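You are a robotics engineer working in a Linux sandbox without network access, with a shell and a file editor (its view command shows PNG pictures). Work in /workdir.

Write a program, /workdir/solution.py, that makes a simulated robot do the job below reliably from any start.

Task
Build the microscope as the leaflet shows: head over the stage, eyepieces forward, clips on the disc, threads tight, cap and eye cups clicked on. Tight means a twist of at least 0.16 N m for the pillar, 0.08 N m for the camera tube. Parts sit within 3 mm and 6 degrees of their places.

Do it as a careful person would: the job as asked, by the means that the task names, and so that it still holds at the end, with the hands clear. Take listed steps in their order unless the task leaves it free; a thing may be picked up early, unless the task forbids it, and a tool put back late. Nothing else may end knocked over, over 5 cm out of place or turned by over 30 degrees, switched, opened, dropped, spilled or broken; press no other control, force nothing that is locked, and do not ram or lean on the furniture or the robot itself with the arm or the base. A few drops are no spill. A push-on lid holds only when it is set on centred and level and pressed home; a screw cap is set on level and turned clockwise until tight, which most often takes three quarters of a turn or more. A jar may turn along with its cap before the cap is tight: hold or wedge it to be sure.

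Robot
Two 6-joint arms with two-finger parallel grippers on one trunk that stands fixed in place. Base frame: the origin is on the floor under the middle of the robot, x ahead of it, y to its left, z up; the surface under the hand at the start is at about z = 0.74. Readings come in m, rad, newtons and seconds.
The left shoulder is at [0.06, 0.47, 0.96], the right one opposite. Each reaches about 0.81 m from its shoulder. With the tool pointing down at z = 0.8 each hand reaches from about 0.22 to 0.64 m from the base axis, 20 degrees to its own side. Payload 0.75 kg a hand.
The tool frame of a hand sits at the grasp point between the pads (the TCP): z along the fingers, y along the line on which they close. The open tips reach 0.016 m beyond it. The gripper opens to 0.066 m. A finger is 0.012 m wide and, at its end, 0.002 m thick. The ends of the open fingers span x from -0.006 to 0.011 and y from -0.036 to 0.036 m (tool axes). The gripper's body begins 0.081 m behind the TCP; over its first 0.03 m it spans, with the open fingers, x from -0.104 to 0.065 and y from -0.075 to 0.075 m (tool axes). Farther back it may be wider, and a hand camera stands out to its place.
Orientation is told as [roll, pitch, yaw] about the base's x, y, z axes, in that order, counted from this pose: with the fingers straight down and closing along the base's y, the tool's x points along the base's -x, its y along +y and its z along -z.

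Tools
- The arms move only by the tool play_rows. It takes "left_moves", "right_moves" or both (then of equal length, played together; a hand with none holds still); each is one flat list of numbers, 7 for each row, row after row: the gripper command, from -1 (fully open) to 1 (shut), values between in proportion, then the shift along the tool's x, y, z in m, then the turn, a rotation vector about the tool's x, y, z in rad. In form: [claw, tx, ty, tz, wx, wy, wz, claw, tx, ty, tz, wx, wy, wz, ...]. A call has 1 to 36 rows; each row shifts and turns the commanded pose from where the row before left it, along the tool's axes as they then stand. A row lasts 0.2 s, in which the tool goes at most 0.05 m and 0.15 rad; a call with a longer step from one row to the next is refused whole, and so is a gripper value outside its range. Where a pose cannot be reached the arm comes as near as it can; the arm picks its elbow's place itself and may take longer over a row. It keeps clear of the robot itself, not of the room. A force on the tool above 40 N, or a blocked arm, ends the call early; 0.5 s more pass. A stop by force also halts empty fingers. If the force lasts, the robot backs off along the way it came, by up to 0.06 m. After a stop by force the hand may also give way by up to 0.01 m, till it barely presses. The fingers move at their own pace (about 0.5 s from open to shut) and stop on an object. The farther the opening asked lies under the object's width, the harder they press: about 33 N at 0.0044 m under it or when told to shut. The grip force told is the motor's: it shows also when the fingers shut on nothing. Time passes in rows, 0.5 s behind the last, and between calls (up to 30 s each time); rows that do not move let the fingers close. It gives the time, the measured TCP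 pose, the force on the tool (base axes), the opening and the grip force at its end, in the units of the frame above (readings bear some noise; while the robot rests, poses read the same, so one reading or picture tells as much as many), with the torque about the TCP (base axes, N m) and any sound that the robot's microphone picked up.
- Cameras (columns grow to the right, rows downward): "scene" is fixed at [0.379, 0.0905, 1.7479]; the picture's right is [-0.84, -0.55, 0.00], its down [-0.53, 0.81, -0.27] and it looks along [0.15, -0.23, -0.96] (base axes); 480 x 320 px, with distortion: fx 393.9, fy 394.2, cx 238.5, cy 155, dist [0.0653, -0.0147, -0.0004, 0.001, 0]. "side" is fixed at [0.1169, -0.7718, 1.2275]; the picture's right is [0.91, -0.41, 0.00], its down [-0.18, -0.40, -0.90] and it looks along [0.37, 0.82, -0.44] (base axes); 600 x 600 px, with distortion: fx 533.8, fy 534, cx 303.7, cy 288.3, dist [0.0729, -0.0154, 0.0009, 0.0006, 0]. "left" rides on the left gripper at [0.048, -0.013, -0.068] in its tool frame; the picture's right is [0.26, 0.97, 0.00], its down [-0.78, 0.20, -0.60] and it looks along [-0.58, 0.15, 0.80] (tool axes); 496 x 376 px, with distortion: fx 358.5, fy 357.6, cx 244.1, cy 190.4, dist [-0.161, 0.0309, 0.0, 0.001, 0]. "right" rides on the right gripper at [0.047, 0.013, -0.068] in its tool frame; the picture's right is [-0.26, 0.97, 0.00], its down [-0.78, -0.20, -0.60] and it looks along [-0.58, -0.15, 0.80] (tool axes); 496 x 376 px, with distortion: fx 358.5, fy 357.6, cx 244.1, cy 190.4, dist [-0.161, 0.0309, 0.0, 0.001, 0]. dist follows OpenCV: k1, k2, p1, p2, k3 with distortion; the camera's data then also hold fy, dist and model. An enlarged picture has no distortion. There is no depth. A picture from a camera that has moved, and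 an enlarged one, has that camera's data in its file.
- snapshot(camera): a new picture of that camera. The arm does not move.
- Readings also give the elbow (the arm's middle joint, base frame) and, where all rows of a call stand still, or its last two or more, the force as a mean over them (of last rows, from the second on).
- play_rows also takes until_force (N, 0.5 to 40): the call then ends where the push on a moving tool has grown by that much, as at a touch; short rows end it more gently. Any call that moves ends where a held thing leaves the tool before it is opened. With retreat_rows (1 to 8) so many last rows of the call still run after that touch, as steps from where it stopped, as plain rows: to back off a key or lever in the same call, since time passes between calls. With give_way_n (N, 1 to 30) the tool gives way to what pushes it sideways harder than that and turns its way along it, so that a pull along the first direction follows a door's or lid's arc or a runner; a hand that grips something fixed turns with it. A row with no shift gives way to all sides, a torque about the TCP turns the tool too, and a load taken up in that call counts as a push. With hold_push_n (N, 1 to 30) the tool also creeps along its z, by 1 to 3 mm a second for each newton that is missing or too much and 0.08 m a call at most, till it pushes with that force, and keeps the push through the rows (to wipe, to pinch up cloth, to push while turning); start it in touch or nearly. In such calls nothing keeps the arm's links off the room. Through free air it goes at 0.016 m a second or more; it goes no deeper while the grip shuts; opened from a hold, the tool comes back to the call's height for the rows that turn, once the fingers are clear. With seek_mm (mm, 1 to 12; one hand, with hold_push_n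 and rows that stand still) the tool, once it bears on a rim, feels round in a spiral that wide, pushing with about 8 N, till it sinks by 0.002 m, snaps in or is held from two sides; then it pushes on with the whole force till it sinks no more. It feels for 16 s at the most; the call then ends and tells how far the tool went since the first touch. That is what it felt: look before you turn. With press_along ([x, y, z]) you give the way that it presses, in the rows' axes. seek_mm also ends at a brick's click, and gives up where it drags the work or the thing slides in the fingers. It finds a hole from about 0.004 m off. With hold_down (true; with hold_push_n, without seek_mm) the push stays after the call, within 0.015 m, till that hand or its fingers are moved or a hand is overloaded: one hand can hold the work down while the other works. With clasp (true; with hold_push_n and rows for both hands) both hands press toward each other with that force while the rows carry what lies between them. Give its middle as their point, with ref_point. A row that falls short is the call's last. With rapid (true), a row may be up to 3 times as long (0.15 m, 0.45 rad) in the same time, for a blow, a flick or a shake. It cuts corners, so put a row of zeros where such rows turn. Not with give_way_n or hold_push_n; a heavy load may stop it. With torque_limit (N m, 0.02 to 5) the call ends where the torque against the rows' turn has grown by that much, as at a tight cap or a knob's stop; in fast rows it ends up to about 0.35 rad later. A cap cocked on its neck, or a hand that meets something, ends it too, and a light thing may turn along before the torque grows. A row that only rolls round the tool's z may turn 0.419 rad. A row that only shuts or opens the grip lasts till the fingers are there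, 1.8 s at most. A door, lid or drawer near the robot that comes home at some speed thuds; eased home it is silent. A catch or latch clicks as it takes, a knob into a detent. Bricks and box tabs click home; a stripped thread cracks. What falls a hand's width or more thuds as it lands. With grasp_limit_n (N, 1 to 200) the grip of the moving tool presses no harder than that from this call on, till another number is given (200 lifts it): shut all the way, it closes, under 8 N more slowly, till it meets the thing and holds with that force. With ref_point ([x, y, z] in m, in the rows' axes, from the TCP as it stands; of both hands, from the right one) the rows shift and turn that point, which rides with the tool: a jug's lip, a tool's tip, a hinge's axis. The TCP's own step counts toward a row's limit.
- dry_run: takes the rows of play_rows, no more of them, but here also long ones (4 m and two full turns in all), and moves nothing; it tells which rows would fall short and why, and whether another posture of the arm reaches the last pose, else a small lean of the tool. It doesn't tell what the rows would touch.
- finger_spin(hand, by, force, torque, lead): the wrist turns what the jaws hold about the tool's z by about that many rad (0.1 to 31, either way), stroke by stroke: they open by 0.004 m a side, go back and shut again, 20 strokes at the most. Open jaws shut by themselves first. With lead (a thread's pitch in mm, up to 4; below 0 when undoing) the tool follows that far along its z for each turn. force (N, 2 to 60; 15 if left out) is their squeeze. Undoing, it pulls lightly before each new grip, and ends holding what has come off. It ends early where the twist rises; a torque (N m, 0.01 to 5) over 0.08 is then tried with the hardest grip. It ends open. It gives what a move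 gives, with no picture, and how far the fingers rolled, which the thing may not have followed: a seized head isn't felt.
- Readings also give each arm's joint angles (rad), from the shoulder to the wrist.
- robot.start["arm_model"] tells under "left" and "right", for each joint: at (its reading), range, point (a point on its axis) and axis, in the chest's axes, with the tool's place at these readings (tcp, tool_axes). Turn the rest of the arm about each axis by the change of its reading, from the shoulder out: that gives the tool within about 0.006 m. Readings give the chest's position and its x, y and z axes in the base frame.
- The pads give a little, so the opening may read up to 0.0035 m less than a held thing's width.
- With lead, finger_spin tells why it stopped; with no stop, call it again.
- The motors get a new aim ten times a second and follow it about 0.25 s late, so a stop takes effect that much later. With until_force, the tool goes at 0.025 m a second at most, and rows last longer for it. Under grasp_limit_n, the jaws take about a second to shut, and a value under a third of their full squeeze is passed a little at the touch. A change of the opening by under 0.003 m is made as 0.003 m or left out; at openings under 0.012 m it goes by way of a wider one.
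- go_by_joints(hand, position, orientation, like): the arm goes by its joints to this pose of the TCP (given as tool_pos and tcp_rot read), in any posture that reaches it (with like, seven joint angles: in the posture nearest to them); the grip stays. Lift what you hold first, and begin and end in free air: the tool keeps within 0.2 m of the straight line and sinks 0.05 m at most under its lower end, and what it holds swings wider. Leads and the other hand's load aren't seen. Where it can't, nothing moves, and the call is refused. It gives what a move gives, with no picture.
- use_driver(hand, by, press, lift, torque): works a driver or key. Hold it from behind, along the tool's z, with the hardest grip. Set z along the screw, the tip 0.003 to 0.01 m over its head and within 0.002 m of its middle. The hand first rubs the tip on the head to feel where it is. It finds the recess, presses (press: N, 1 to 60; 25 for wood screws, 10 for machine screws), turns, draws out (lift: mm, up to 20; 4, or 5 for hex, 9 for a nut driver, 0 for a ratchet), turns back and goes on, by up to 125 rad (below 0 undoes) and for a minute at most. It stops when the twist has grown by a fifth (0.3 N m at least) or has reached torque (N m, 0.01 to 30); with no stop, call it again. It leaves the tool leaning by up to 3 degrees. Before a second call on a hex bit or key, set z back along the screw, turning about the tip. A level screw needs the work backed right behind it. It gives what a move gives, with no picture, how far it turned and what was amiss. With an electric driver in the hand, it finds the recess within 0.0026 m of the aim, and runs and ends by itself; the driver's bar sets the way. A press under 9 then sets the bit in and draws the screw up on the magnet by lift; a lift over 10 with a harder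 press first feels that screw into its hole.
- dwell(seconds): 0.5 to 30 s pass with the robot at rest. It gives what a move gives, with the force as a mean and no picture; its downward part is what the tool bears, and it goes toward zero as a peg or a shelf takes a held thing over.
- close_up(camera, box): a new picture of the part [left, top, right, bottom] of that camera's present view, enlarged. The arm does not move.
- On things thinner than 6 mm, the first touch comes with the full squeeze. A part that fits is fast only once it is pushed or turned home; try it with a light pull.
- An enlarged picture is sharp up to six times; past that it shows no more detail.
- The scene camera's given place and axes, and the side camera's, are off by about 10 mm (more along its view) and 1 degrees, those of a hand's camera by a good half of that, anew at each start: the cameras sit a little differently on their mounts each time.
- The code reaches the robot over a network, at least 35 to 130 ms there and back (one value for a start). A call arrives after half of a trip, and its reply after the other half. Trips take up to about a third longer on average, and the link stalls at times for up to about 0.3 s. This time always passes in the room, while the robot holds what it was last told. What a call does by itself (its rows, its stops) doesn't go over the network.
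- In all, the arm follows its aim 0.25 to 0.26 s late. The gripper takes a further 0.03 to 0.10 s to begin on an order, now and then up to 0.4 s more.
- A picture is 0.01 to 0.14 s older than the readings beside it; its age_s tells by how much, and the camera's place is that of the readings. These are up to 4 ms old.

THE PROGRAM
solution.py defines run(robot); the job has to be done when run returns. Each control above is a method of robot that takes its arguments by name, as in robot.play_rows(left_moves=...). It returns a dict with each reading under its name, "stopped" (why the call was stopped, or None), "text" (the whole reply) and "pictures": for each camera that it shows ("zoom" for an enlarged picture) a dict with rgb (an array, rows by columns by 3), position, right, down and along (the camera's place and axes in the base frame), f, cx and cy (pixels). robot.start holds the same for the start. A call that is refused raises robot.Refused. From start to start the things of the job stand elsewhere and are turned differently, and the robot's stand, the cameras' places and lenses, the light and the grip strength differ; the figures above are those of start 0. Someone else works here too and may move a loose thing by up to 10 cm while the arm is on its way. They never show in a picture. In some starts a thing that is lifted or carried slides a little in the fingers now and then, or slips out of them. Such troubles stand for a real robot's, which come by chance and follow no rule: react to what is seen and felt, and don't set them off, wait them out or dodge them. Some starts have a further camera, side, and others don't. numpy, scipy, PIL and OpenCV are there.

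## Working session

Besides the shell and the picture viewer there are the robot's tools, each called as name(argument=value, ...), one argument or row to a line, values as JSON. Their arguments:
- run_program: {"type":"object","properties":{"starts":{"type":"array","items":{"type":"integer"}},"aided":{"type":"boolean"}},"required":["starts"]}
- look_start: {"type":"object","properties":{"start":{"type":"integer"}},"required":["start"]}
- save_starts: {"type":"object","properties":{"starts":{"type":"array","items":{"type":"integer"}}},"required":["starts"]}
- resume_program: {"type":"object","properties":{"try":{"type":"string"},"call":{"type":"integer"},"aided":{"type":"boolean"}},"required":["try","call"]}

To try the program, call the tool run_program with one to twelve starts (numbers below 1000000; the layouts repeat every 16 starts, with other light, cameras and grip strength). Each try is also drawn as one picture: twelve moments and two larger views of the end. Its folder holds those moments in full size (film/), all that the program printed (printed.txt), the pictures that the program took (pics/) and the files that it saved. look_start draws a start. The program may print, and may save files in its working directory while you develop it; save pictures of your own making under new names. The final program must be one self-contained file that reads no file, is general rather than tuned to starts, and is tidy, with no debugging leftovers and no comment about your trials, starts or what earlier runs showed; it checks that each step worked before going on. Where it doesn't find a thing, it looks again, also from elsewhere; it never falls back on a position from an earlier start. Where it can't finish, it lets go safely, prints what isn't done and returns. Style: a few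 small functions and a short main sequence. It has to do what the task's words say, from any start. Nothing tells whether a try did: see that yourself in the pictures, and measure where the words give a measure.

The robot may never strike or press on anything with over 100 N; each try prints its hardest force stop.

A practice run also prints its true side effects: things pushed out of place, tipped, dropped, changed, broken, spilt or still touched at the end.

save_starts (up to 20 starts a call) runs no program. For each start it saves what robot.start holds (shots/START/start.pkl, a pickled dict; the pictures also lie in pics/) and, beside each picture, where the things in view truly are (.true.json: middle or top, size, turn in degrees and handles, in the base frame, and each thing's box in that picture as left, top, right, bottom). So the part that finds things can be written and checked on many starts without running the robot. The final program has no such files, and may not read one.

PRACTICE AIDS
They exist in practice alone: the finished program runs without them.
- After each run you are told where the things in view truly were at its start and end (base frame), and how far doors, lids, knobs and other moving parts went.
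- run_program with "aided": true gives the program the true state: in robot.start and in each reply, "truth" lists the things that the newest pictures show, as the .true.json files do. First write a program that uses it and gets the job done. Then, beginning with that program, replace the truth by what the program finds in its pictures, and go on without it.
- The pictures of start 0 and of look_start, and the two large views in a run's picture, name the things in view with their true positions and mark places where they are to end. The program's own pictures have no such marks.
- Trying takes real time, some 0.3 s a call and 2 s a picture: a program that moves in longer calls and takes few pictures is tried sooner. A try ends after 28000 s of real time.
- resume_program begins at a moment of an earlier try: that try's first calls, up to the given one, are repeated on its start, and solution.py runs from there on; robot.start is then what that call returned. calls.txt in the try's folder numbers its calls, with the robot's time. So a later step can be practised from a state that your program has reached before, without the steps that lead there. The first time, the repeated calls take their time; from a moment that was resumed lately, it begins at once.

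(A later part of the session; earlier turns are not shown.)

```bash
cd /workdir && cat src/c_vision.py src/d_arm.py
```

```text
# ---------------------------------------------------------------- fitting shapes to pictures

class View:
    """An undistorted picture and the pose of its camera."""

    def __init__(self, picture):
        axes = np.array([picture["right"], picture["down"], picture["along"]]).T
        self.T = frame(picture["position"], Rotation.from_matrix(axes).as_matrix())
        self.f, self.centre, self.rgb = picture["f"], np.array([picture["cx"], picture["cy"]]), picture["rgb"]
        self.size = np.array(self.rgb.shape[1::-1])

    @cached_property
    def image(self):
        return cv2.GaussianBlur(np.sqrt(self.rgb.astype(np.float32) + 6) * 16, (0, 0), 0.7)

    @cached_property
    def slopes(self):
        grey = cv2.GaussianBlur(self.image, (0, 0), 1.0).mean(2)
        g = np.stack([cv2.Sobel(grey, -1, 1, 0), cv2.Sobel(grey, -1, 0, 1)], -1) / 8
        return g / (np.linalg.norm(g, axis=2, keepdims=True) + 2)

    def pixels(self, X):
        return self.centre + self.f * X[..., :2] / np.maximum(X[..., 2:], 1e-4)


def first_hit(X, scene):
    """Depth and tone of the nearest face on the rays through the camera-frame points X."""
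    u = X[:, :2] / X[:, 2:]
    depth, tone = np.full(len(X), 9.0), np.full(len(X), -1.0)
    for mesh, T in scene:
        V, n = put(mesh.v, T), mesh.n @ T[:3, :3].T
        d = (n * V[mesh.f[:, 0]]).sum(1)
        facing = (d < 0) & (V[mesh.f, 2].min(1) > 0.004)
        if not facing.any():
            continue
        quad = (V[:, :2] / np.maximum(V[:, 2:], 1e-4))[mesh.f[facing]]
        low, high = quad.min(1), quad.max(1)
        near = np.flatnonzero(((u >= low.min(0)) & (u <= high.max(0))).all(1))
        x, y = u[near, :1], u[near, 1:]
        i, j = np.nonzero((x >= low[:, 0]) & (x <= high[:, 0]) & (y >= low[:, 1]) & (y <= high[:, 1]))
        a = quad[j] - u[near[i], None]
        b = np.roll(a, -1, 1)
        inside = (a[..., 0] * b[..., 1] - a[..., 1] * b[..., 0] <= 1e-14).all(1)
        i, j = near[i[inside]], np.flatnonzero(facing)[j[inside]]
        z = d[j] / ((n[j, :2] * u[i]).sum(1) + n[j, 2])
        np.minimum.at(depth, i, z)
        tone[i[z <= depth[i]]] = mesh.tone[j[z <= depth[i]]]
    return depth, tone


def normals(view, P, D, T):
    uv = view.pixels(put(P, T))
    d = view.pixels(put(P + 1e-4 * D, T)) - uv
    return uv, d[:, ::-1] * [-1, 1] / (np.linalg.norm(d, axis=1, keepdims=True) + 1e-12)


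def outline(view, mesh, T, others, count=400):
    """Visible edge points of a mesh: their places and directions in it, and the sign of the step in brightness."""
    V = put(mesh.v, T)
    a, b = (((mesh.n @ T[:3, :3].T) * V[mesh.f[:, 0]]).sum(1) < 0)[mesh.side].T
    uv = view.pixels(V[mesh.e])
    k = np.flatnonzero(((a != b) | (a & b & mesh.crease)) & (V[mesh.e, 2].min(1) > 0.01)
                       & ((uv.max(1) > 0) & (uv.min(1) < view.size)).all(1))
    if not len(k):
        return np.zeros((0, 3)), np.zeros((0, 3)), np.zeros(0)
    run = np.cumsum(np.linalg.norm(uv[k, 1] - uv[k, 0], axis=1))
    s = np.arange(0.5, run[-1], np.clip(run[-1] / count / 2, 2.5, 8))
    i = np.searchsorted(run, s)
    start, end = mesh.v[mesh.e[k[i]]].transpose(1, 0, 2)
    P = end + (start - end) * ((run[i] - s) / np.diff(np.r_[0, run])[i])[:, None]
    D = (end - start) / np.linalg.norm(end - start, axis=1, keepdims=True)
    uv, n = normals(view, P, D, T)
    seen = ((uv > 3) & (uv < view.size - 4)).all(1)
    P, D, n, crease = P[seen], D[seen], n[seen], mesh.crease[k[i]][seen]
    X = put(P, T)
    step = 0.6 * np.c_[n, np.zeros(len(n))] * X[:, 2:] / view.f
    z, tone = (a.reshape(2, -1) for a in first_hit(np.r_[X - step, X + step], [(mesh, T), *others]))
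    z = z - X[:, 2]
    keep = (z.max(0) > -0.0006) & (z.min(0) > -0.004) & (
        (tone[0] != tone[1]) | (abs(z[0] - z[1]) > 0.002) | crease & (abs(z).max(0) < 0.002))
    tone = np.where(tone < 0, 0.5, tone)
    sign = np.sign(tone[1] - tone[0]) * (abs(tone[1] - tone[0]) > 0.3) * (tone.min(0) < 0.2)
    return P[keep], D[keep], sign[keep]


def nearest_edges(view, uv, n, sign, reach):
    """The offset along each normal to the best picture edge nearby, and that edge's weight."""
    s = np.arange(-np.ceil(reach) - 1, np.ceil(reach) + 1.01, 0.5)
    lines = [uv[:, None] + s[:, None] * n[:, None] + side * n[:, None, ::-1] * [-1, 1] for side in (-1.5, 0, 1.5)]
    values = sum(cv2.remap(view.image, m.astype(np.float32), None, cv2.INTER_LINEAR, borderMode=cv2.BORDER_REPLICATE) for m in lines) / 3
    s, g = s[1:-1], values[:, 2:] - values[:, :-2]
    e = np.linalg.norm(g, axis=2) / 1.73 * (g.sum(2) * sign[:, None] >= 0)
    mid = e[:, 1:-1]
    score = ((mid >= e[:, :-2]) & (mid > e[:, 2:])) * np.sqrt(mid) * np.exp(-0.5 * (s[1:-1] / (0.6 * reach)) ** 2)
    i, j = np.arange(len(e)), score.argmax(1) + 1
    a, b, c = e[i, j - 1], e[i, j], e[i, j + 1]
    offset = np.clip(s[j] + 0.25 * (a - c) / np.minimum(a - 2 * b + c, -1e-6), -reach - 1, reach + 1)
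    return offset, (score.max(1) > 0) * b * b / (b * b + 16)


def fit(view, mesh, T, prior, spread, others=(), reaches=(8, 6, 4, 3, 2, 2, 1.5, 1.5)):
    """Refines a camera-frame pose on the picture's edges; also gives the share of the outline that is found."""
    stiffness = 1 / np.array(spread) ** 2
    for count, reach in enumerate(reaches):
        if count % 2 == 0:
            P, D, sign = outline(view, mesh, T, others)
        if len(P) < 12:
            return T, 0.0
        uv, n = normals(view, P, D, T)
        offset, strength = nearest_edges(view, uv, n, sign, reach)
        X = put(P, T)
        g = (np.c_[n, -(n * X[:, :2]).sum(1) / X[:, 2]] * view.f / X[:, 2:]) @ T[:3, :3]
        A, d = np.c_[g, np.cross(P, g)], np.zeros(6)
        pull = stiffness * twist(np.eye(4), inv(T) @ prior)
        for _ in range(5):
            w = 0.3 * strength / (1 + ((offset - A @ d) / (0.3 * reach)) ** 2) ** 2
            d = np.linalg.solve(A.T @ (A * w[:, None]) + np.diag(stiffness), A.T @ (w * offset) + pull)
        T = moved(T, d)
    return T, float(np.mean(strength * np.exp(-(offset - A @ d) ** 2 / 2)))


def slide(view, mesh, T, span, others=()):
    """Slides the outline over the picture by up to span pixels; gives the best overlay's pose and score."""
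    P, D, sign = outline(view, mesh, T, others, 150)
    if len(P) < 12:
        return T, 0.0
    uv, n = normals(view, P, D, T)
    slopes, total = np.pad(view.slopes, ((span, span), (span, span), (0, 0))), 0
    for (u, v), normal, s in zip(np.rint(uv).astype(int), n.astype(np.float32), sign):
        c = slopes[v:v + 2 * span + 1, u:u + 2 * span + 1] @ normal
        c = np.maximum(c * float(s), 0) * 1.26 if s else abs(c)
        total = total + c * c * c
    step = np.array(np.unravel_index(total.argmax(), total.shape))[::-1] - span
    a, b = (np.r_[(uv.mean(0) + d - view.centre) / view.f, 1] for d in (0, step))
    return frame(R=rot(np.cross(a, b) / np.linalg.norm(a) / np.linalg.norm(b))) @ T, total.max() / len(uv)


# ---------------------------------------------------------------- one arm

STIFFNESS = np.array([200.0, 200.0, 500.0, 90.0, 140.0, 30.0])
LEARNING = np.array([0.15, 0.4, 0.25, 0.0, 0.1, 0.0])
OPEN = 0.066
MASS = {"pillar": 0.25, "arm": 0.35, "head": 0.55, "camera": 0.06, "eyepiece": 0.04}
LIFTABLE = 12.4


class Trouble(Exception):
    """A step did not come out as it should."""


class Arm:
    """Moves the true tool: it allows for the errors of the readings and for the friction in the joints."""

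    def __init__(self, robot, name):
        self.robot, self.name, start = robot, name, robot.start
        self.shoulder = np.add(start["chest position"], start["arm_model"][name]["point"][1])
        self.mirror = np.array([-1, 1, 1, -1, 1, -1]) if name == "left" else np.ones(6)
        self.errors = np.zeros(18)
        self.way = np.ones(6)
        self.lag = np.zeros((2, 6))
        self.claw, self.held, self.hold, self.course, self.sounds = -1.0, None, None, None, 0
        self.note(start)
        self.aim = self.reading
        self.picture_box = [0, 0, *start["pictures"][name]["rgb"].shape[1::-1]]
        self.last_view = View(start["pictures"][name])
        self.mount = self.given_mount = inv(self.reading) @ self.last_view.T

    def note(self, reply):
        get = lambda key: np.array(reply[f"{self.name}_{key}"])
        self.reading = frame(get("tool_pos"), Rotation.from_euler("xyz", get("tcp_rot")).as_matrix() @ DOWN_AXES)
        rough = get("joint angles")[[0, 1, 3, 4, 5, 6]] * self.mirror + [0, KINK, -KINK, 0, 0, 0]
        fine = inverse(self.shoulder, self.reading, rough)
        self.q = rough if fine is None or abs(fine - rough).max() > 0.006 else (fine + rough) / 2
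        self.gap, self.force, self.torque = float(get("finger_gap")), get("ft_force"), get("torque")
        self.reply = reply
        self.sounds += "click" in reply["text"] or "snap" in reply["text"]

    def burden(self, q):
        """The moment of the held part's weight about each joint."""
        if self.held is None:
            return np.zeros(6)
        T, axes, places = forward(self.shoulder, q)
        return (np.cross(put(self.held.mesh.middle, T @ self.hold) - places, -9.8 * MASS.get(self.held.kind, 0.02) * UP) * axes).sum(1)

    def overload(self, q, thing):
        """By how many N m the arm and this load outweigh what the shoulder can raise; it can still hold and lower more."""
        reach = np.hypot(*(forward(self.shoulder, q)[0][:2, 3] - self.shoulder[:2]))
        return weight(self.shoulder, q)[1] + 9.8 * reach * MASS.get(thing and thing.kind, 0) - LIFTABLE

    def bias(self, q, errors):
        return errors[:6] + np.r_[0, errors[[6, 7, 8, 8]], 0] * (weight(self.shoulder, q) + self.burden(q))

    def pose(self, q=None, errors=None):
        """Where the tool truly is at these joint readings."""
        q, errors = self.q if q is None else q, self.errors if errors is None else errors
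        return moved(forward(self.shoulder + errors[9:12], q + self.bias(q, errors))[0], errors[12:])

    def joints(self, T, near=None):
        """The joint readings that put the tool at T, or None where it cannot be."""
        true = inverse(self.shoulder + self.errors[9:12], T @ inv(moved(np.eye(4), self.errors[12:])), near)
        if true is None:
            return None
        q = true - self.bias(true - self.errors[:6], self.errors)
        return q if (q > LOW).all() and (q < HIGH).all() else None

    def trail(self, q, way):
        """How far each joint rests from its command after moving this way."""
        own, burden = weight(self.shoulder, q), self.burden(q)
        middle = np.array([0, 0.16, 0.07, 0, 0, 0]) * abs(own)
        half = [0.07, 0, 0, 0.03, 0.08, 0.03] + np.array([0, 0.125, 0.055, 0, 0, 0]) * abs(own + burden)
        return np.radians(middle - way * half) + burden / STIFFNESS + np.where(way > 0, *self.lag)

    def send(self, commands, **options):
        """Plays rows through these commanded joint angles; tells whether they all ran."""
        rows, aim = [], self.aim
        for q in commands:
            step = twist(np.eye(4), inv(aim) @ forward(self.shoulder, q)[0])
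            pieces = 1 + int(max(np.linalg.norm(step[:3]) / 0.048, np.linalg.norm(step[3:]) / 0.145))
            start = aim
            for k in range(1, pieces + 1):
                goal = moved(start, step * k / pieces)
                rows.append([self.claw, *twist(np.eye(4), inv(aim) @ goal)])
                aim = goal
        return self.play(rows, **options)

    def play(self, rows, **options):
        for k in range(0, len(rows), 36):
            self.note(self.robot.play_rows(**{self.name + "_moves": np.ravel(rows[k:k + 36]).tolist()}, **options))
            if self.reply["stopped"]:
                self.aim = self.reading
                return False
            if "out of reach" in self.reply["text"]:
                self.jump(self.q)
                return False
            for row in rows[k:k + 36]:
                self.aim = moved(self.aim, row[1:])
        return True

    def follow(self, path, learn=False, **options):
        """Goes through these joint readings, taking up the joints' slack wherever one turns back."""
        commands, last = [], self.q
        for q in path:
            way = np.where(abs(q - last) > 0.0012, np.sign(q - last), self.way)
            if way[1] != self.way[1]:
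                commands.append(last - self.trail(last, way))
            self.way, last = way, q
            commands.append(q - self.trail(q, way))
        done = self.send(commands, **options)
        if done and learn:
            self.lag[(self.way < 0).astype(int), np.arange(6)] += LEARNING * np.clip(self.q - last, -0.01, 0.01)
        return done

    def sweep(self, *stops):
        """Goes from stop to stop in joint space."""
        path, last = [], self.q
        for q in stops:
            length = np.linalg.norm(self.pose(q)[:3, 3] - self.pose(last)[:3, 3])
            count = 1 + int(max(abs(q - last).max() / 0.09, length / 0.035))
            path += list(np.linspace(last, q, count + 1)[1:])
            last = q
        if not self.follow(path, learn=True):
            raise Trouble(f"the {self.name} arm was stopped on its way")

    def line(self, *goals, pace=0.012, **options):
        """Goes straight from tool pose to tool pose, by at most pace per row."""
        start, path = self.pose(), [self.q]
        for goal in goals:
            step = twist(np.eye(4), inv(start) @ goal)
            count = 1 + int(max(np.linalg.norm(step[:3]), 0.2 * np.linalg.norm(step[3:])) / pace)
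            for k in range(1, count + 1):
                path.append(self.joints(moved(start, step * k / count), path[-1]))
                if path[-1] is None:
                    raise Trouble(f"a place is out of the {self.name} arm's reach")
            start = goal
        return self.follow(path[1:], **options)

    def slant(self, goal, direction, slope=0.3):
        """Sets the course of a feed: a line to the goal, so slanted that waist, shoulder and elbow never have to turn back on it."""
        waist, shoulder, elbow = np.linalg.inv(jacobian(self.shoulder, self.joints(goal, self.q)))[:3, :3]
        steer = np.array([waist, elbow, direction])
        sideways, rates = np.linalg.inv(steer)[:, :2], steer[:2] @ direction
        way = np.where(rates > [0, 0.2], 1, -1)
        most = rates[1] - shoulder @ direction / (shoulder @ sideways[:, 1]) if rates[1] > 0.2 else np.inf
        wanted = way * np.maximum(way * rates, slope / np.linalg.norm(sideways, axis=0))
        line = direction + sideways @ (np.minimum(wanted, [np.inf, abs(most) / 2]) - rates)
        self.course = line, steer, way, abs(most)
        return line

    def run_up(self, goal, direction, distance, slope=0.3):
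        """Goes down the course to the start of a feed."""
        line = self.slant(goal, direction, slope)
        return self.line(*[shifted(goal, -d * line) for d in (distance + 0.01, distance)], pace=0.006, learn=True)

    def shift(self, step):
        return self.play([[self.claw, *(step @ self.aim[:3, :3]), 0, 0, 0]])

    def softness(self, direction):
        """How far the tool gives way for each newton."""
        return ((direction @ jacobian(self.shoulder, self.q)[:3]) ** 2 / STIFFNESS).sum()

    def feed(self, goal, point=np.zeros(3), short=0.0, pace=0.001):
        """Steers a point of the tool down the course to its goal, or short of it, till it meets something; gives what it misses by."""
        line, steer, way, most = self.course
        lost, free, miss = 0.0, self.force, put(point, goal) - put(point, self.pose())
        while miss @ steer[2] > short + pace / 2 and lost < 0.004 + 6 * self.softness(steer[2]):
            left = miss @ steer[2]
            step = np.clip(left / 4, pace, 4 * pace)
            turns = steer[:2] @ (step * line + 0.7 * np.clip(miss - left * line, -0.003, 0.003))
            if not self.shift(np.linalg.solve(steer, [*np.minimum(way * np.maximum(way * turns, 0), [np.inf, most * step]), step])):
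                break
            miss = put(point, goal) - put(point, self.pose())
            gain = left - miss @ steer[2]
            lost = lost + step - gain if gain < 0.3 * step else 0.0
            if (free - self.force) @ steer[2] > 10:
                break
        return miss

    def drive(self, direction, depth, force, goal=None, shakes=0):
        """Pushes straight ahead, harder where it is held up, till it is that deep, clicks or bears this force; gives how far it got."""
        start, heard = self.pose(), self.sounds
        offset, across = self.q - inverse(self.shoulder, self.aim, self.q), np.cross(direction, [0, 1, 0])
        got, push, step, stalls = 0.0, 0.0, 0.0015, 0
        while got < depth and stalls < 2 + shakes * (got < depth - 0.006) and self.sounds == heard:
            guide = start if goal is None or got < 0.008 else shifted(goal, direction * ((start - goal)[:3, 3] @ direction))
            q = self.joints(shifted(guide, (got + step) * direction), self.q)
            if q is None:
                break
            J = jacobian(self.shoulder, q)
            rates = np.linalg.solve(J, np.r_[direction, 0, 0, 0])
            edge, other = self.trail(q, np.sign(rates)), self.trail(q, -np.sign(rates))
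            offset = np.where((abs(offset - edge) > 0.4 * abs(other - edge)) & (abs(rates) > 0.25), edge, offset)
            shake = 4 * (stalls > 1) * rot(2.4 * stalls * direction) @ across
            if not self.send([q - offset + J[:3].T @ (direction * push + shake) / STIFFNESS]):
                break
            gain = (self.pose() - start)[:3, 3] @ direction - got
            got += max(gain, 0)
            if gain < 0.4 * step:
                push, step, stalls = min(force, 1.3 * push + 1.5), 0.0015, stalls + (push >= force)
            else:
                push, stalls = max(0, push - gain / self.softness(direction)), 0
                step = np.clip(min(got, depth - got) / 4, 0.0015, 0.008)
        self.send([self.q - offset])
        self.way = np.where(offset > self.trail(self.q, np.zeros(6)), -1, 1)
        return got

    def jump(self, q):
        """Goes by the joints through free air, which also makes the commanded pose known."""
        T = forward(self.shoulder, q)[0]
        like = np.insert((q - [0, KINK, -KINK, 0, 0, 0]) * self.mirror, 2, 0)
        angles = Rotation.from_matrix(T[:3, :3] @ DOWN_AXES).as_euler("xyz")
        self.note(self.robot.go_by_joints(hand=self.name, position=T[:3, 3].tolist(), orientation=angles.tolist(), like=like.tolist()))
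        self.aim = T

    def open(self, gap=OPEN):
        self.claw = float(np.clip(1 - gap / 0.033, -1, 1))
        self.play([[self.claw, 0, 0, 0, 0, 0, 0]] * 2)

    def shut(self, force):
        self.claw = 1.0
        self.play([[1, 0, 0, 0, 0, 0, 0]] * 6, grasp_limit_n=force)

    def look(self):
        """A picture from the hand, with the camera's true pose."""
        reply = self.robot.close_up(camera=self.name, box=self.picture_box)
        view = View(reply["pictures"]["zoom"])
        self.q = self.q + np.linalg.solve(jacobian(self.shoulder, self.q), twist(self.reading, view.T @ inv(self.given_mount)))
        self.reading, view.T = view.T @ inv(self.given_mount), self.pose() @ self.mount
        self.last_view = view
        return view
```

```bash
cd /workdir && cat src/e_room.py src/f_calib.py
```

```text
# ---------------------------------------------------------------- things, free space and ways through it

TABLE = 0.74


class Thing:
    """A part or holder and its pose; it rides on the thing that it has been fitted to."""

    def __init__(self, kind, T):
        self.kind, self.T, self.mesh, self.parent = kind, T, SHAPES[kind], None
        self.riders = []

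    def move_to(self, T):
        for rider in self.riders:
            rider.move_to(T @ inv(self.T) @ rider.T)
        self.T = T

    def join(self, parent):
        self.parent = parent
        parent.riders.append(self)


def solid_points(spacing, *sections):
    """Points on a solid that is given by sections (x0, x1, y0, y1, z at x0, z at x1)."""
    return Mesh(loft([[(x1, y0, z1), (x1, y1, z1), (x0, y1, z0), (x0, y0, z0)] for x0, x1, y0, y1, z0, z1 in sections], BLACK)).cloud(spacing)


FINGER = np.r_[solid_points(0.005, (-23, 15, 5, 23, -34, -34), (-5, 5, 0, 2, 16, 16)),
               solid_points(0.012, (-30, 23, 6, 28, -78, -78), (-30, 23, 6, 28, -52, -52), (-23, 15, 5, 23, -34, -34))]
PALM = np.r_[solid_points(0.014, (-36, 29, -75, 75, -118, -118), (-30, 23, -75, 75, -78, -78)),
             solid_points(0.012, (38, 61, -24, 24, -90, -80), (38, 52, -24, 24, -76, -66)),
             solid_points(0.014, (-115, -76, -26, 26, -129, -145), (-101, -40, -26, 26, -94, -118))]


def hand_points(arm, q, gap):
    """Points on the hand and forearm, each with a radius; the fingertips come first."""
    T, (_, _, at_joint) = arm.pose(q), forward(arm.shoulder, q + arm.errors[:6])
    finger = FINGER[np.argsort(-FINGER[:, 2])] + [0, gap / 2, 0]
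    near = put(np.r_[np.stack([finger, finger * [1, -1, 1]], 1).reshape(-1, 3), PALM], T)
    links = np.r_[np.linspace(put(-0.125 * UP, T), at_joint[4], 4), np.linspace(at_joint[4], at_joint[2], 9)]
    return np.r_[near, links], np.repeat([0, 0.01, 0.045], [2 * len(FINGER), len(PALM), len(links)])


TIPS = 2 * int((FINGER[:, 2] > -0.004).sum())


class Room:
    """The things on the table and the two arms."""

    def __init__(self, robot):
        self.robot, self.things = robot, []
        self.right_edge, self.left_edge = -0.26, 0.18
        self.arms = [Arm(robot, name) for name in ("right", "left")]

    def all(self, kind):
        return [thing for thing in self.things if thing.kind == kind]

    def one(self, kind):
        return self.all(kind)[0]

    def other(self, arm):
        return self.arms[arm is self.arms[0]]

    def space(self, points, radii, things, spared=()):
        """The least distance of these balls from the furniture and the things; fingertips may come near the spared ones."""
        x, y, z = points.T
        furniture = np.minimum.reduce([z - TABLE + 0.006 * (np.arange(len(z)) < TIPS) * bool(spared),
                                       np.maximum(x - 0.19, z - 0.84),
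                                       np.maximum((0.765 - x) * 0.88 + (z - TABLE) * 0.47, z - 1.03),
                                       np.maximum.reduce([self.left_edge - y, 0.42 - x, z - TABLE - 0.025])])
        least = min(0.06, (furniture - radii).min())
        for thing in things:
            first, room_for = (TIPS, np.maximum(radii[TIPS:] - 0.007, 0)) if thing in spared else (0, radii)
            local, tree = put(points[first:], inv(thing.T)), thing.mesh.tree
            near = np.linalg.norm(np.maximum(0, np.maximum(tree.mins - local, local - tree.maxes)), axis=1) - room_for < least
            if near.any():
                least = min(least, (tree.query(local[near])[0] - room_for[near]).min())
        return least

    def clearance(self, arm, q, gap=None, skip=(), spared=(), load=None):
        """The free space round the arm at these joint readings, and round the load (points in the tool frame)."""
        points, radii = hand_points(arm, q, arm.gap if gap is None else gap)
        if load is not None:
            points, radii = np.r_[points, put(load, arm.pose(q))], np.r_[radii, np.zeros(len(load))]
        least = self.space(points, radii, [t for t in self.things if t not in skip and t is not arm.held], spared)
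        other = self.other(arm)
        if np.linalg.norm(other.reading[:3, 3] - points[0]) < 0.5:
            theirs, their_radii = hand_points(other, other.q, other.gap)
            distance, k = cKDTree(theirs).query(points)
            least = min(least, (distance - radii - their_radii[k]).min() - 0.01)
        return least

    def travel(self, arm, goal, margin=0.03):
        """Takes the arm and its load to these joint readings, over whatever stands between."""
        if goal is None:
            raise Trouble(f"a place is out of the {arm.name} arm's reach")
        load = None if arm.held is None else put(arm.held.mesh.coarse, arm.hold)
        free = lambda q: self.clearance(arm, q, load=load)
        start, ends = arm.q, (free(arm.q), free(goal))

        def clear(stops):
            path = np.concatenate([np.linspace(a, b, 2 + int(abs(b - a).max() / 0.05))[1:] for a, b in zip([start] + stops, stops)])
            tips = np.array([arm.pose(q)[:3, 3] for q in [start, *path]])
            run = np.cumsum(np.linalg.norm(np.diff(tips, axis=0), axis=1))
            needed = np.minimum(margin, np.minimum(ends[0] + 0.2 * run, ends[1] + 0.2 * (run[-1] - run)) - 0.002)
            rising = path[np.diff(np.r_[start[1], path[:, 1]]) < -0.001]
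            return all(arm.overload(q, arm.held) < 0.35 for q in rising) and all(free(q) >= need for q, need in zip(path, needed))

        def raised(q, lift, fold):
            return np.clip(q + [0, -lift - fold, 1.6 * fold, 0, -0.6 * fold * np.cos(q[3]), 0], LOW + 0.2 * np.eye(6)[4], HIGH)

        routes = [[goal]] + [[raised(start, lift, a), raised(goal, lift, b), goal] for lift in (0.08, 0.16, 0.26, 0.4, 0.6)
                             for a, b in ((0, 0), (0.2, 0), (0, 0.2), (0.3, 0.3))]
        routes += [[raised(start, lift, -lift), np.r_[goal[0], raised(start, lift, -lift)[1:]], goal] for lift in (0.06, 0.12, 0.2)]
        for stops in routes:
            if clear(stops):
                return arm.sweep(*stops)
        raise Trouble(f"no free way for the {arm.name} arm")

    def home(self, arm):
        side = np.sign(arm.shoulder[1])
        return inverse(arm.shoulder, tool([0.24, 0.7 * side, 1.06], 0.8 * side, 0.1))

    def park(self, arm):
        if abs(arm.q - self.home(arm)).max() > 0.1:
            self.travel(arm, self.home(arm))

    def scene(self, view, arm=None, but=None):
        """Everything that may hide something else from this camera, in its frame."""
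        world = inv(view.T)
        meshes = [(t.mesh, world @ t.T) for t in self.things if t is not but and (arm is None or t is not arm.held)]
        if arm is not None:
            meshes.append((fingers(arm.gap), inv(arm.mount)))
            if arm.held not in (None, but):
                meshes.append((arm.held.mesh, inv(arm.mount) @ arm.hold))
        return meshes


def strain(q):
    """How awkward a posture is: nearly stretched, with the wrist nearly straight or wound up."""
    if q is None or q[2] < 0.36 or q[4] < 0.24:
        return np.inf
    return (0.6 / q[2]) ** 2 + (0.3 / q[4]) ** 2 + 0.1 * q[3] ** 2 + 0.04 * q[5] ** 2


# ---------------------------------------------------------------- calibration of an arm on the microscope's base

ERROR_SPREAD = np.r_[[0.05] * 6, 0.003, 0.003, 0.008, [0.02] * 3, [0.005] * 3, [0.015] * 3]
FINGERTIPS = (0.0039, 0.0, -0.0015)
BASE_MARKS = np.array([(x, y, 0.02) for x in (-0.1, 0, 0.1) for y in (-0.07, 0.07)])


def viewpoints(room, arm, count):
    """Postures, as unlike as can be, from which the hand's camera sees the base."""
    base, rng, found = room.one("base"), np.random.default_rng(0), []
    outward = np.arctan2(*(base.T[:3, 3] - arm.shoulder)[1::-1])
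    for _ in range(2000):
        camera = tool(put(0.02 * UP, base.T), outward + rng.uniform(-1.2, 1.2), rng.uniform(0.3, 1.05), rng.uniform(-1.3, 1.3) + np.pi / 2)
        q = arm.joints(camera @ frame(-rng.uniform(0.2, 0.34) * UP) @ inv(arm.mount))
        if strain(q) < 2.5 and room.clearance(arm, q) > 0.055:
            found.append(q)
        if len(found) == 120:
            break
    chosen = [min(found, key=strain)]
    while len(chosen) < count:
        chosen.append(max(found, key=lambda q: min(np.linalg.norm((q - c) * [2, 2, 1.5, 1, 1, 0.7]) for c in chosen)))
    order = chosen[:1]
    while len(order) < count:
        order.append(min((q for q in chosen if not any(q is o for o in order)), key=lambda q: abs(q - order[-1]).sum()))
    return order


def solve_errors(arm, base, sightings):
    """Fits the arm's errors to the base's poses as its camera saw them; gives each sighting's misfit in pixels."""
    def misfits(errors):
        pairs = [(put(BASE_MARKS, inv(arm.pose(q, errors) @ arm.mount) @ base.T), put(BASE_MARKS, T)) for q, T in sightings]
        return np.array([310 * (a[:, :2] / a[:, 2:] - b[:, :2] / b[:, 2:]).ravel() for a, b in pairs])

    def residuals(x):
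        errors = x * ERROR_SPREAD
        return np.r_[np.arcsinh(misfits(errors) / 1.5).ravel() * 1.5, x]

    arm.errors = least_squares(residuals, arm.errors / ERROR_SPREAD + 1e-3, max_nfev=25).x * ERROR_SPREAD
    return np.sqrt((misfits(arm.errors) ** 2).mean(1))


def find_fingers(arm, views):
    """The camera's pose on the tool, from the fingers' outline: they alone stay dark in every picture."""
    view = copy.copy(views[0])
    view.__dict__.pop("slopes", None)
    view.image = np.sort([v.image for v in views], axis=0)[-2]
    mesh, usual, tries = fingers(arm.gap), inv(moved(np.eye(4), arm.errors[12:]) @ arm.mount) @ frame(FINGERTIPS), []
    mesh.crease[:] = False
    for depth in np.arange(-0.009, 0.01, 0.003):
        start = shifted(usual, depth * UP)
        start = shifted(start, put(0.01 * UP, slide(view, mesh, start, 30)[0]) - put(0.01 * UP, start))
        tries.append(fit(view, mesh, start, usual, [0.004] * 3 + [0.005] * 3, reaches=(8, 8, 6, 6, 4, 4, 3, 3, 2, 2)))
    T, quality = max(tries, key=lambda found: found[1])
    if quality < 0.5:
        raise Trouble(f"the {arm.name} fingers were not recognised")
    return inv(T)


def calibrate(room, arm):
    """Finds the errors of the arm's readings and the true place of its camera."""
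    base, views, sightings = room.one("base"), [], []
    for q in viewpoints(room, arm, 9):
        room.travel(arm, q, 0.05)
        view = arm.look()
        views.append(view)
        others = room.scene(view, arm, base)
        T = slide(view, base.mesh, inv(view.T) @ base.T, 70 if len(sightings) < 4 else 30, others)[0]
        for _ in range(2):
            others = [(m, T @ inv(base.T) @ view.T @ U) for m, U in room.scene(view, None, base)] + others[-1:]
            T, quality = fit(view, base.mesh, T, T, [0.02] * 3 + [0.1] * 3, others, (10, 8, 6, 5, 4, 3, 2, 2, 1.5, 1.5))
        if quality > 0.4:
            sightings.append((arm.q, T))
            misfit = solve_errors(arm, base, sightings)
    if len(sightings) < 6 or np.sort(misfit)[5] > 2:
        raise Trouble(f"the {arm.name} camera did not recognise the base")
    mount = find_fingers(arm, views)
    arm.errors[12:] = twist(np.eye(4), moved(np.eye(4), arm.errors[12:]) @ arm.mount @ inv(mount))
    arm.mount = mount
```

```bash
cd /workdir && cat src/h_handle.py src/i_build.py dev/m9.py
```

```text
# ---------------------------------------------------------------- picking up and setting down

STANDING = [0.02, 0.02, 0.0015, 0.004, 0.004, 0.2]
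ANY_WAY = list(np.radians(np.arange(0, 360, 15)))
PADS = 0.012 * UP


class Grip:
    """How a part is taken: the points between the pads (best first), the width there, the squeeze and the ways the hand may head."""

    def __init__(self, points, width, force, headings=None, tilts=range(0, 70, 10)):
        self.points, self.width, self.force = np.array(points) / 1000, width / 1000, force
        self.headings, self.tilts = headings, np.radians(tilts)
        self.opening = min(OPEN, self.width + 0.018)

    def poses(self):
        """Tool poses in the part's frame, each with a cost for its point, the hand's tilt and its camera's slant."""
        for (rank, point), heading, tilt in itertools.product(enumerate(self.points), self.headings or [0], self.tilts):
            for roll, slant in ((0, tilt + 0.63), (np.pi, abs(tilt - 0.63)))[:1 + (tilt > 0)]:
                yield 0.3 * rank + 0.5 * (1 - np.cos(tilt)) + (slant / 1.2) ** 4, tool(point, heading, tilt, roll) @ frame(-PADS)


class Way:
    """A hand and its grasp (the tool's pose in the part's frame)."""

    def __init__(self, arm, cost, grasp):
        self.arm, self.cost, self.grasp = arm, cost, grasp


GRIPS = {
    "disc": Grip([(0, 0, 8.5)], 56, 15),
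    "clip": Grip([(0, 0, 17)], 13, 30, ANY_WAY),
    "pillar": Grip([(0, 0, 120), (0, 0, 150), (0, 0, 95)], 22, 35, tilts=range(40, 95, 10)),
    "collar": Grip([(0, 0, 8)], 38, 15, tilts=range(30, 70, 10)),
    "arm": Grip([(-1, 0, 42)], 40, 40, [0], range(20, 70, 5)),
    "cap": Grip([(0, 0, 8)], 26, 25),
    "head": Grip([(12, 0, 70), (16, 0, 72), (19, 0, 75), (19, 0, 80)], 57.2, 40, [0], range(0, 40, 5)),
    "tube": Grip([(0, 0, 32)], 30, 20),
    "camera": Grip([(0, 0, 36)], 40, 25),
    "eyepiece": Grip([(0, 0, 28)], 30, 25),
    "cup": Grip([(0, 0, 13)], 36, 15),
}


def spins(T, free):
    return [T @ yawed((0, 0, 0), a) for a in ANY_WAY] if free else [T]


class Station:
    """A place where a part is taken or left: its possible poses, how high it rises above them, and a pose it swings on to."""

    def __init__(self, room, thing, poses, rise, spared, taking=False, swing=None):
        self.room, self.thing, self.poses, self.rise, self.spared = room, thing, poses, rise, spared
        self.taking, self.swing = taking, swing
        self.known = {}

    def rate(self, way):
        """The cost of the easiest pose for this hand and grasp, and that pose."""
        if way not in self.known:
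            arm, grip, ranked, best = way.arm, GRIPS[self.thing.kind], [], (np.inf, None)
            for T in self.poses:
                postures = [arm.joints(T @ way.grasp)]
                if strain(postures[0]) < 8:
                    near = [shifted(T, self.rise * T[:3, 2]) @ way.grasp] + [T @ way.grasp @ frame(-back * UP) for back in (0.02, 0.04, 0.06)]
                    if self.swing is not None:
                        near += [moved(T, twist(np.eye(4), inv(T) @ self.swing) * share) @ way.grasp for share in (0.33, 0.67, 1)]
                    postures += [arm.joints(U, postures[0]) for U in near]
                    if max(map(strain, postures)) < 8 and max(abs(q - postures[0]).max() for q in postures) < 1.2:
                        heavy = max(0, arm.overload(postures[0], self.thing)) * (2 if self.taking else 0.5)
                        ranked.append((max(map(strain, postures)) + heavy, T, postures))
            gap, skip = (grip.opening, []) if self.taking else (grip.width + 0.008, [self.thing])
            for cost, T, postures in sorted(ranked, key=lambda option: option[0]):
                if cost < best[0]:
                    space = min(self.room.clearance(arm, q, gap, skip, self.spared) for q in postures)
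                    if space > 0.003 and cost + 0.006 / space < best[0]:
                        best = cost + 0.006 / space, T
            self.known[way] = best
        return self.known[way]


def source(room, thing):
    holders = [thing] + [t for t in room.things if t.kind in ("rest", "cradle", "foot")]
    return Station(room, thing, spins(thing.T, GRIPS[thing.kind].headings is None), 0.03, holders, True)


def best_way(ways, start, end, bound=12):
    """The cheapest way from one station to another, with its cost."""
    best = bound, None
    for way in ways:
        if way.cost < best[0] and way.cost + end.rate(way)[0] < best[0]:
            best = min(best, (way.cost + end.rate(way)[0] + 0.4 * start.rate(way)[0], way), key=lambda option: option[0])
    return best


def spots(room, thing):
    """Free places on the table for a part."""
    rng, others = np.random.default_rng(len(room.things)), [t for t in room.things if t is not thing]
    heading = turn_of(room.one("base").T[:3, :3])[2]
    for _ in range(1500):
        T = yawed((rng.uniform(0.26, 0.68), rng.uniform(room.right_edge, room.left_edge), TABLE), heading + rng.uniform(-1.3, 1.3))
        points = put(thing.mesh.coarse, T)
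        if points[:, 1].min() > room.right_edge - 0.02 and room.space(points + 0.02 * UP, np.zeros(len(points)), []) > 0.015 \
                and min(t.mesh.tree.query(put(points, inv(t.T)), distance_upper_bound=0.02)[0].min() for t in others) > 0.02:
            yield T


def plan(room, thing, goal):
    """The way to take a part and the station to bring it to: the goal, or a spot where it can be taken anew."""
    ways = sorted((Way(arm, cost, grasp) for arm in room.arms for cost, grasp in GRIPS[thing.kind].poses()), key=lambda way: way.cost)
    start = source(room, thing)
    cost, way = best_way(ways, start, goal)
    best = cost, way, goal
    if cost > 4.5:
        first, last = (sorted(ways, key=lambda way: way.cost + station.rate(way)[0])[:12] for station in (start, goal))
        for T in itertools.islice(spots(room, thing), 60):
            stand_in = Thing(thing.kind, T)
            onward = best_way(last, source(room, stand_in), goal, best[0] - 1.5)
            if onward[1] is not None:
                spot = Station(room, thing, spins(T, GRIPS[thing.kind].headings is None), 0.03, [thing])
                cost, way = best_way(first, start, spot, 8)
                if way is not None and max(onward[0], cost - 1.5) + 1.5 < best[0]:
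                    best = max(onward[0], cost - 1.5) + 1.5, way, spot
    if best[1] is None:
        raise Trouble(f"no hand can bring the {thing.kind} to its place")
    thing.T = start.rate(best[1])[1]
    return best[1:]


def locate(room, arm, thing, view, spread=STANDING, span=25):
    """Corrects a thing's pose from a picture; gives the share of its outline that was found."""
    others, prior = room.scene(view, arm, thing), inv(view.T) @ thing.T
    start = slide(view, thing.mesh, prior, span, others)[0] if span else prior
    if span:
        middle, up = put(thing.mesh.middle, start), prior[:3, 2]
        start = shifted(prior, middle * (put(thing.mesh.middle, prior) @ up) / (middle @ up) - put(thing.mesh.middle, prior)) if abs(middle @ up) > 0.3 * np.linalg.norm(middle) else start
    T, quality = fit(view, thing.mesh, start, prior, spread, others, (8, 6, 4, 3, 2, 2, 1.5, 1.5) if span else (4, 3, 2, 2, 1.5, 1.5))
    if quality > 0.3:
        thing.move_to(view.T @ T)
    return quality


def check_hold(room, arm, view, spread):
    """Corrects the held part's pose in the hand from a picture, also where it has slid between the pads."""
    mesh, camera, reaches = arm.held.mesh, inv(arm.mount), (12, 10, 8, 6, 4, 3, 2, 2, 1.5, 1.5)
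    others, prior = [(fingers(arm.gap), camera)], camera @ arm.hold
    T, quality = fit(view, mesh, prior, prior, spread, others, reaches)
    if quality < 0.8:
        loose = [0.004] * 3 + [0.06, 0.06, 5 * spread[5]]
        starts = [camera @ frame(0.008 * UP, rot([0, a, 0])) @ frame(-0.008 * UP) @ arm.hold for a in (0, -0.09, 0.09)]
        starts += [slide(view, mesh, start, 30, others)[0] for start in starts]
        slid = max((fit(view, mesh, start, prior, loose, others, reaches[2:]) for start in starts), key=lambda found: found[1])
        if slid[1] > quality + 0.1:
            T, quality = slid
    if quality > 0.3:
        arm.hold = arm.mount @ T
    return quality


def haul(room, arm):
    """Slides a part that is too heavy to be raised so far out along the table, toward the shoulder."""
    start, ways = arm.pose(), []
    inward = (arm.shoulder - start[:3, 3]) * [1, 1, 0]
    load = put(arm.held.mesh.coarse, arm.hold)
    load = load[put(load, start)[:, 2] > TABLE + 0.02]
    for a in np.radians(range(-50, 51, 10)):
        space = 0.02
        for length in np.arange(0.01, 0.2, 0.01):
            T = shifted(start, length * rot(a * UP) @ inward / np.linalg.norm(inward) + 0.002 * UP)
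            q = arm.joints(T, arm.q)
            if q is None:
                break
            space = min(space, room.clearance(arm, q, load=load) + 0.1 * length)
            if arm.overload(q, arm.held) < 0:
                ways.append((space - 0.03 * length, T))
                break
    if ways:
        arm.line(max(ways, key=lambda way: way[0])[1], pace=0.005)


def pick(room, arm, thing, grasp):
    grip = GRIPS[thing.kind]
    spread = STANDING[:5] + [1e-4 if grip.headings is None else 0.2]
    back = lambda distance: thing.T @ grasp @ frame(-distance * UP)
    arm.open()
    room.travel(arm, arm.joints(back(0.06)))
    if locate(room, arm, thing, arm.look(), spread) < 0.4:
        raise Trouble(f"the {thing.kind} is not where it was")
    ahead = back(0)[:3, 2]
    arm.run_up(back(0), ahead, 0.028, min(0.2, 12 * (grip.opening - grip.width)))
    locate(room, arm, thing, arm.look(), [0.002, 0.002, 0.001, 0.004, 0.004, spread[5] / 5], 0)
    arm.open(grip.opening)
    if arm.feed(back(0), pace=0.002) @ ahead > 0.003:
        raise Trouble(f"the fingers did not get round the {thing.kind}")
    before = arm.pose()
    arm.shut(grip.force)
    if not -0.006 < arm.gap - grip.width < 0.004:
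        raise Trouble(f"the fingers did not get hold of the {thing.kind}")
    arm.held, arm.hold = thing, inv(before) @ thing.T
    arm.hold[1, 3] -= put(PADS, arm.hold @ grasp)[1]
    if thing.kind == "head" and arm.overload(arm.q, thing) > 0.15:
        haul(room, arm)
    arm.line(shifted(arm.pose(), 0.03 * UP), pace=0.005)
    if check_hold(room, arm, arm.look(), [0.002] * 3 + [0.02, 0.02, spread[5] / 4]) < 0.3:
        raise Trouble(f"the {thing.kind} is not in the hand")


def best_sight(room, arm, pose, target, mouth):
    """A posture near the tool pose from which the hand's load leaves most of the target's mouth in sight."""
    view, found, last = copy.copy(arm.last_view), [], arm.joints(pose)
    load = None if arm.held is None else put(arm.held.mesh.coarse, arm.hold)
    for step in itertools.product((0, -0.04, 0.04), (0, -0.045, 0.045), (-0.02, -0.05)):
        q = arm.joints(shifted(pose @ frame(step), max(0, 0.005 - (pose[:3, :3] @ step)[2]) * UP))
        if strain(q) < 4 and (arm.overload(q, arm.held) < 0.2 or q[1] < last[1] - 0.04) and room.clearance(arm, q, load=load) > 0.008:
            view.T = arm.pose(q) @ arm.mount
            seen = put(outline(view, target.mesh, inv(view.T) @ target.T, room.scene(view, arm, target), 2000)[0], target.T)
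            found.append((np.exp(-np.linalg.norm(seen - mouth, axis=1) / 0.04).sum() * (1 - 4 * np.linalg.norm(step)), q))
    if not found:
        raise Trouble(f"the {target.kind} cannot be looked at")
    return max(found, key=lambda sight: sight[0])[1]


def hold_spread(arm):
    return [0.001] * 3 + [0.01, 0.01, 1e-4 if GRIPS[arm.held.kind].headings is None else 0.02]


def come_down(room, arm, goal, direction, distance):
    """Travels to the upper end of the course to a tool pose and goes down it to this distance."""
    if arm.joints(goal, arm.q) is None:
        raise Trouble(f"a place is out of the {arm.name} arm's reach")
    room.travel(arm, arm.joints(shifted(goal, -(distance + 0.01) * arm.slant(goal, direction)), arm.q), 0.015)
    arm.run_up(goal, direction, distance)


def release(room, arm, rise=0.05):
    thing = arm.held
    thing.move_to(arm.pose() @ arm.hold)
    arm.open(min(OPEN, arm.gap + 0.016))
    arm.held = None
    arm.line(arm.pose() @ frame(-rise * UP), pace=0.008)


def set_down(room, arm, T):
    """Leaves the held part standing on the table."""
    thing = arm.held
    come_down(room, arm, T @ inv(arm.hold), -UP, 0.018)
    check_hold(room, arm, arm.look(), hold_spread(arm))
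    arm.run_up(T @ inv(arm.hold), -UP, 0.01)
    arm.feed(T @ inv(arm.hold), arm.hold[:3, 3], 0.002, 0.002)
    arm.drive(-UP, 0.008, 2)
    release(room, arm)
    thing.T = frame([*thing.T[:2, 3], T[2, 3]], T[:3, :3])


# ---------------------------------------------------------------- the steps of the leaflet

class Step:
    """A part's seat on its target (mm), how deep it goes in, the push that it may take and what holds it there."""

    def __init__(self, name, kind, target, seat, depth, force, swings=False, clicks=False, thread=None):
        self.name, self.kind, self.target, self.seat = name, kind, target, frame(seat[:3, 3] / 1000, seat[:3, :3])
        self.depth, self.force, self.swings, self.clicks, self.thread = depth / 1000, force, swings, clicks, thread
        self.spread = [0.003, 0.003, 0.002] + ([0.004, 0.004, 0.01] if target.kind in ("base", "pillar") else [0.02, 0.02, 0.03])
        self.thing, self.done = None, False

    def place(self):
        return self.target.T @ self.seat


class Thread:
    """How far above its seat a part rests before it is screwed, the heights to grip it at, its width there and the squeeze."""

    def __init__(self, length, heights, width, force):
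        self.length, self.heights, self.width, self.force = length / 1000, np.array(heights) / 1000, width / 1000, force


def leaflet(room):
    base, pillar, arm, head, tube = map(room.one, ("base", "pillar", "arm", "head", "tube"))
    yield Step("stage disc", "disc", base, at(-28, 0, 22), 3, 3)
    for name, side in (("left", 1), ("right", -1)):
        yield Step(name + " stage clip", "clip", base, at(-28, 54 * side, 23, (0, 0, -90 * side)), 8, 5)
    yield Step("pillar", "pillar", base, at(71.8, 0, 27), 12, 5, thread=Thread(5, [70], 28, 40))
    yield Step("stop collar", "collar", pillar, at(z=85), 86, 6)
    yield Step("focus arm", "arm", pillar, at(z=99), 72, 11, swings=True)
    yield Step("pillar cap", "cap", pillar, at(z=171), 7, 15, clicks=True)
    yield Step("head", "head", arm, at(-100, 0, -28), 46, 10, swings=True)
    yield Step("camera tube", "tube", head, at(15.8, 0, 90.5), 9, 4, thread=Thread(4, [20, 32], 30, 40))
    yield Step("camera", "camera", tube, at(z=24), 20, 8)
    for name, side in (("left", 1), ("right", -1)):
        yield Step(name + " eyepiece", "eyepiece", head, ocular(side) @ at(z=-19), 19, 8)
    for name, eyepiece in zip(("left", "right"), [thing for thing in head.riders if thing.kind == "eyepiece"]):
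        yield Step(name + " eye cup", "cup", eyepiece, at(z=35), 8, 10, clicks=True)


def fetch(room, step):
    """Takes a part for this step, by way of a spot on the table where need be; gives the arm and the seat as it is to be entered."""
    thing = step.thing
    poses = spins(step.place(), GRIPS[thing.kind].headings is None)
    if step.swings:
        poses = [step.place() @ yawed((0, 0, 0), a) for a in np.radians(range(-48, 49, 8))]
    goal = Station(room, thing, poses, step.depth + 0.028, [step.target], swing=step.place() if step.swings else None)
    for _ in range(4):
        way, station = plan(room, thing, goal)
        room.park(room.other(way.arm))
        pick(room, way.arm, thing, way.grasp)
        if station is goal:
            return way.arm, inv(step.target.T) @ goal.rate(way)[1]
        set_down(room, way.arm, station.rate(way)[1])
    raise Trouble(f"no hand can bring the {thing.kind} to its place")


def enter(room, arm, step, seat):
    """Brings the held part in line with its seat, by sight, and lowers it till it is held up."""
    target, top = step.target, step.depth + 0.0015
    goal = lambda rise: target.T @ seat @ frame(rise * UP) @ inv(arm.hold)
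    room.travel(arm, best_sight(room, arm, goal(top + 0.01), target, put(top * UP, target.T @ seat)), 0.02)
    view = arm.look()
    check_hold(room, arm, view, hold_spread(arm))
    if locate(room, arm, target, view, step.spread, 15) < 0.3:
        raise Trouble(f"the {target.kind} is not where it was")
    axis = (target.T @ seat)[:3, 2]
    height = lambda: (arm.pose() - goal(0))[:3, 3] @ axis
    come_down(room, arm, goal(top), -axis, 0.015)
    for tries in range(5):
        arm.feed(goal(top), arm.hold[:3, 3], 0.008)
        view = arm.look()
        if check_hold(room, arm, view, hold_spread(arm)) < 0.3:
            raise Trouble(f"the {step.kind} is not in the hand")
        locate(room, arm, target, view, np.minimum(step.spread, [0.001] * 3 + [0.003] * 2 + [0.005]), 0)
        miss, heard = arm.feed(goal(top), arm.hold[:3, 3]), arm.sounds
        if np.linalg.norm(np.cross(miss, axis)) < 0.0008 + 0.0002 * tries:
            rest = step.thread.length if step.thread else 0.0
            arm.drive(-axis, height() - rest + 0.004, step.force, goal(0), 6)
            if arm.sounds > heard or height() - rest < 0.002 + 0.004 * step.clicks + 0.04 * step.depth:
                return
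            arm.line(shifted(arm.pose(), (top - height()) * axis), pace=0.005)
        arm.run_up(goal(top), -axis, 0.015)
    raise Trouble(f"the {step.kind} does not go in")


def swing(arm, final):
    """Turns the held part about its seat."""
    T = arm.pose() @ arm.hold
    turn = twist(np.eye(4), inv(T) @ final) * [1, 1, 0, 1, 1, 1]
    arm.line(*[moved(T, turn * share) @ inv(arm.hold) for share in np.linspace(0, 1, 8)[1:]])


def offset(room, arm, step):
    """Looks at the part on its target; gives its shift and turn from the seat."""
    thing, view = step.thing, arm.look()
    locate(room, arm, step.target, view, np.minimum(step.spread, 0.002 + 0.01 * (np.arange(6) > 2)), 0)
    turn = 1e-4 if GRIPS[thing.kind].headings is None else 0.1
    rise = (inv(step.place()) @ thing.T)[2, 3]
    thing.T = step.place() @ frame(max(rise, 0) * UP)
    if locate(room, arm, thing, view, [0.0015, 0.0015, 0.004, 0.03, 0.03, turn], 0) < 0.35:
        raise Trouble(f"the {step.kind} is not on its seat")
    return twist(np.eye(4), inv(step.place()) @ thing.T)


def stroke(room, thing, thread):
    """The hand, the grasp and the run of headings with which a part can be turned farthest, clockwise."""
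    options = []
    for arm, height, tilt, roll in itertools.product(room.arms, thread.heights, np.radians(range(30, 91, 10)), (0, np.pi)):
        grasp, run, near = tool(height * UP, 0, tilt, roll) @ frame(-0.008 * UP), [], None
        for a in np.arctan2(*(thing.T[:3, 3] - arm.shoulder)[1::-1]) + np.radians(range(120, -121, -8)):
            q = arm.joints(yawed(thing.T[:3, 3], a) @ grasp, near)
            if strain(q) > 3.5 or room.clearance(arm, q, thread.width + 0.016, spared=[thing, thing.parent]) < 0.005:
                run, near = [], None
                continue
            run, near = (run if near is not None and abs(q - near).max() < 0.45 else []) + [a], q
            options.append((len(run) + tilt, arm, grasp, run))
    if not options or len(max(options, key=lambda option: option[0])[3]) < 5:
        raise Trouble(f"no hand can turn the {thing.kind}")
    return max(options, key=lambda option: option[0])[1:]


def screw(room, step):
    """Turns a part down its thread, stroke by stroke, till the fingers slip on it."""
    thing, thread = step.thing, step.thread
    arm, grasp, run = stroke(room, thing, thread)
    hand, middle, gap = lambda a: yawed(thing.T[:3, 3], a) @ grasp, len(run) // 2, thread.width + 0.016
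    room.park(room.other(arm))
    room.travel(arm, arm.joints(hand(run[middle]) @ frame(-0.05 * UP)))
    arm.open(gap)
    locate(room, arm, step.target, arm.look(), step.spread, 15)
    arm.line(hand(run[middle]))
    arm.line(*map(hand, run[middle::-1]), pace=0.03)
    for count in range(int(30 / (run[0] - run[-1]))):
        arm.shut(thread.force)
        arm.line(*map(hand, run[1:]), pace=0.03)
        log('stroke',count,tw(twist(arm.pose(),hand(run[-1]))),arm.force,arm.torque,mm(arm.gap)); show(room,step.kind,step.target.kind,*['arm']*(step.kind=='tube'))
        tight = arm.torque[2] > 0.22
        arm.open(gap)
        arm.line(*map(hand, run[:middle - 1:-1]), pace=0.03)
        log('back',arm.torque)
        if tight:
            break
        locate(room, arm, step.target, arm.look(), np.minimum(step.spread, 0.003) * [1, 1, 0.3, 1, 1, 15], 0)
        arm.line(*map(hand, run[middle::-1]), pace=0.03)
    arm.line(arm.pose() @ frame(-0.05 * UP))
    thing.T = step.place()
    if not tight:
        raise Trouble(f"the {step.kind} did not get tight")
    return arm
def refind(room,thing):
    c=[true_pose(t)[1] for t in truth(room) if NAME[t['name']]==thing.kind]
    if c: thing.T=min(c,key=lambda T:np.linalg.norm((T-thing.T)[:3,3]))
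def place(room,step):
    log('==== STEP',step.name)
    step.thing=next(t for t in room.all(step.kind) if t.parent is None)
    for k in range(3):
        try: arm,seat=fetch(room,step); enter(room,arm,step,seat); break
        except Trouble as e:
            log('TROUBLE',e)
            for x in room.arms:
                if x.held:
                    if 'left the tool' not in (x.reply['stopped'] or ''): raise
                    x.held=None; x.open()
            for x in room.arms: room.park(x)
            refind(room,step.thing)
    show(room,step.kind,step.target.kind)
    if step.swings: swing(arm,step.place())
    release(room,arm); step.thing.join(step.target); log('OFFSET',tw(offset(room,arm,step))); show(room,step.kind,step.target.kind,'arm'); peek(room,step.thing.T[:3,3],step.kind,40); checkpoint(room,step.name.replace(' ','_'))
    if step.thread:
        try: arm=screw(room,step)
        except Trouble as e: log('TROUBLE',e)
        show(room,step.kind,step.target.kind,'arm'); checkpoint(room,step.kind+'_screwed')
def main(robot):
    room=begin(robot)
    for step in leaflet(room):
        if sum(t.kind==step.kind for t in step.target.riders)<1+step.name.startswith('right') or step.kind=='cup' and not step.target.riders: place(room,step)
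```

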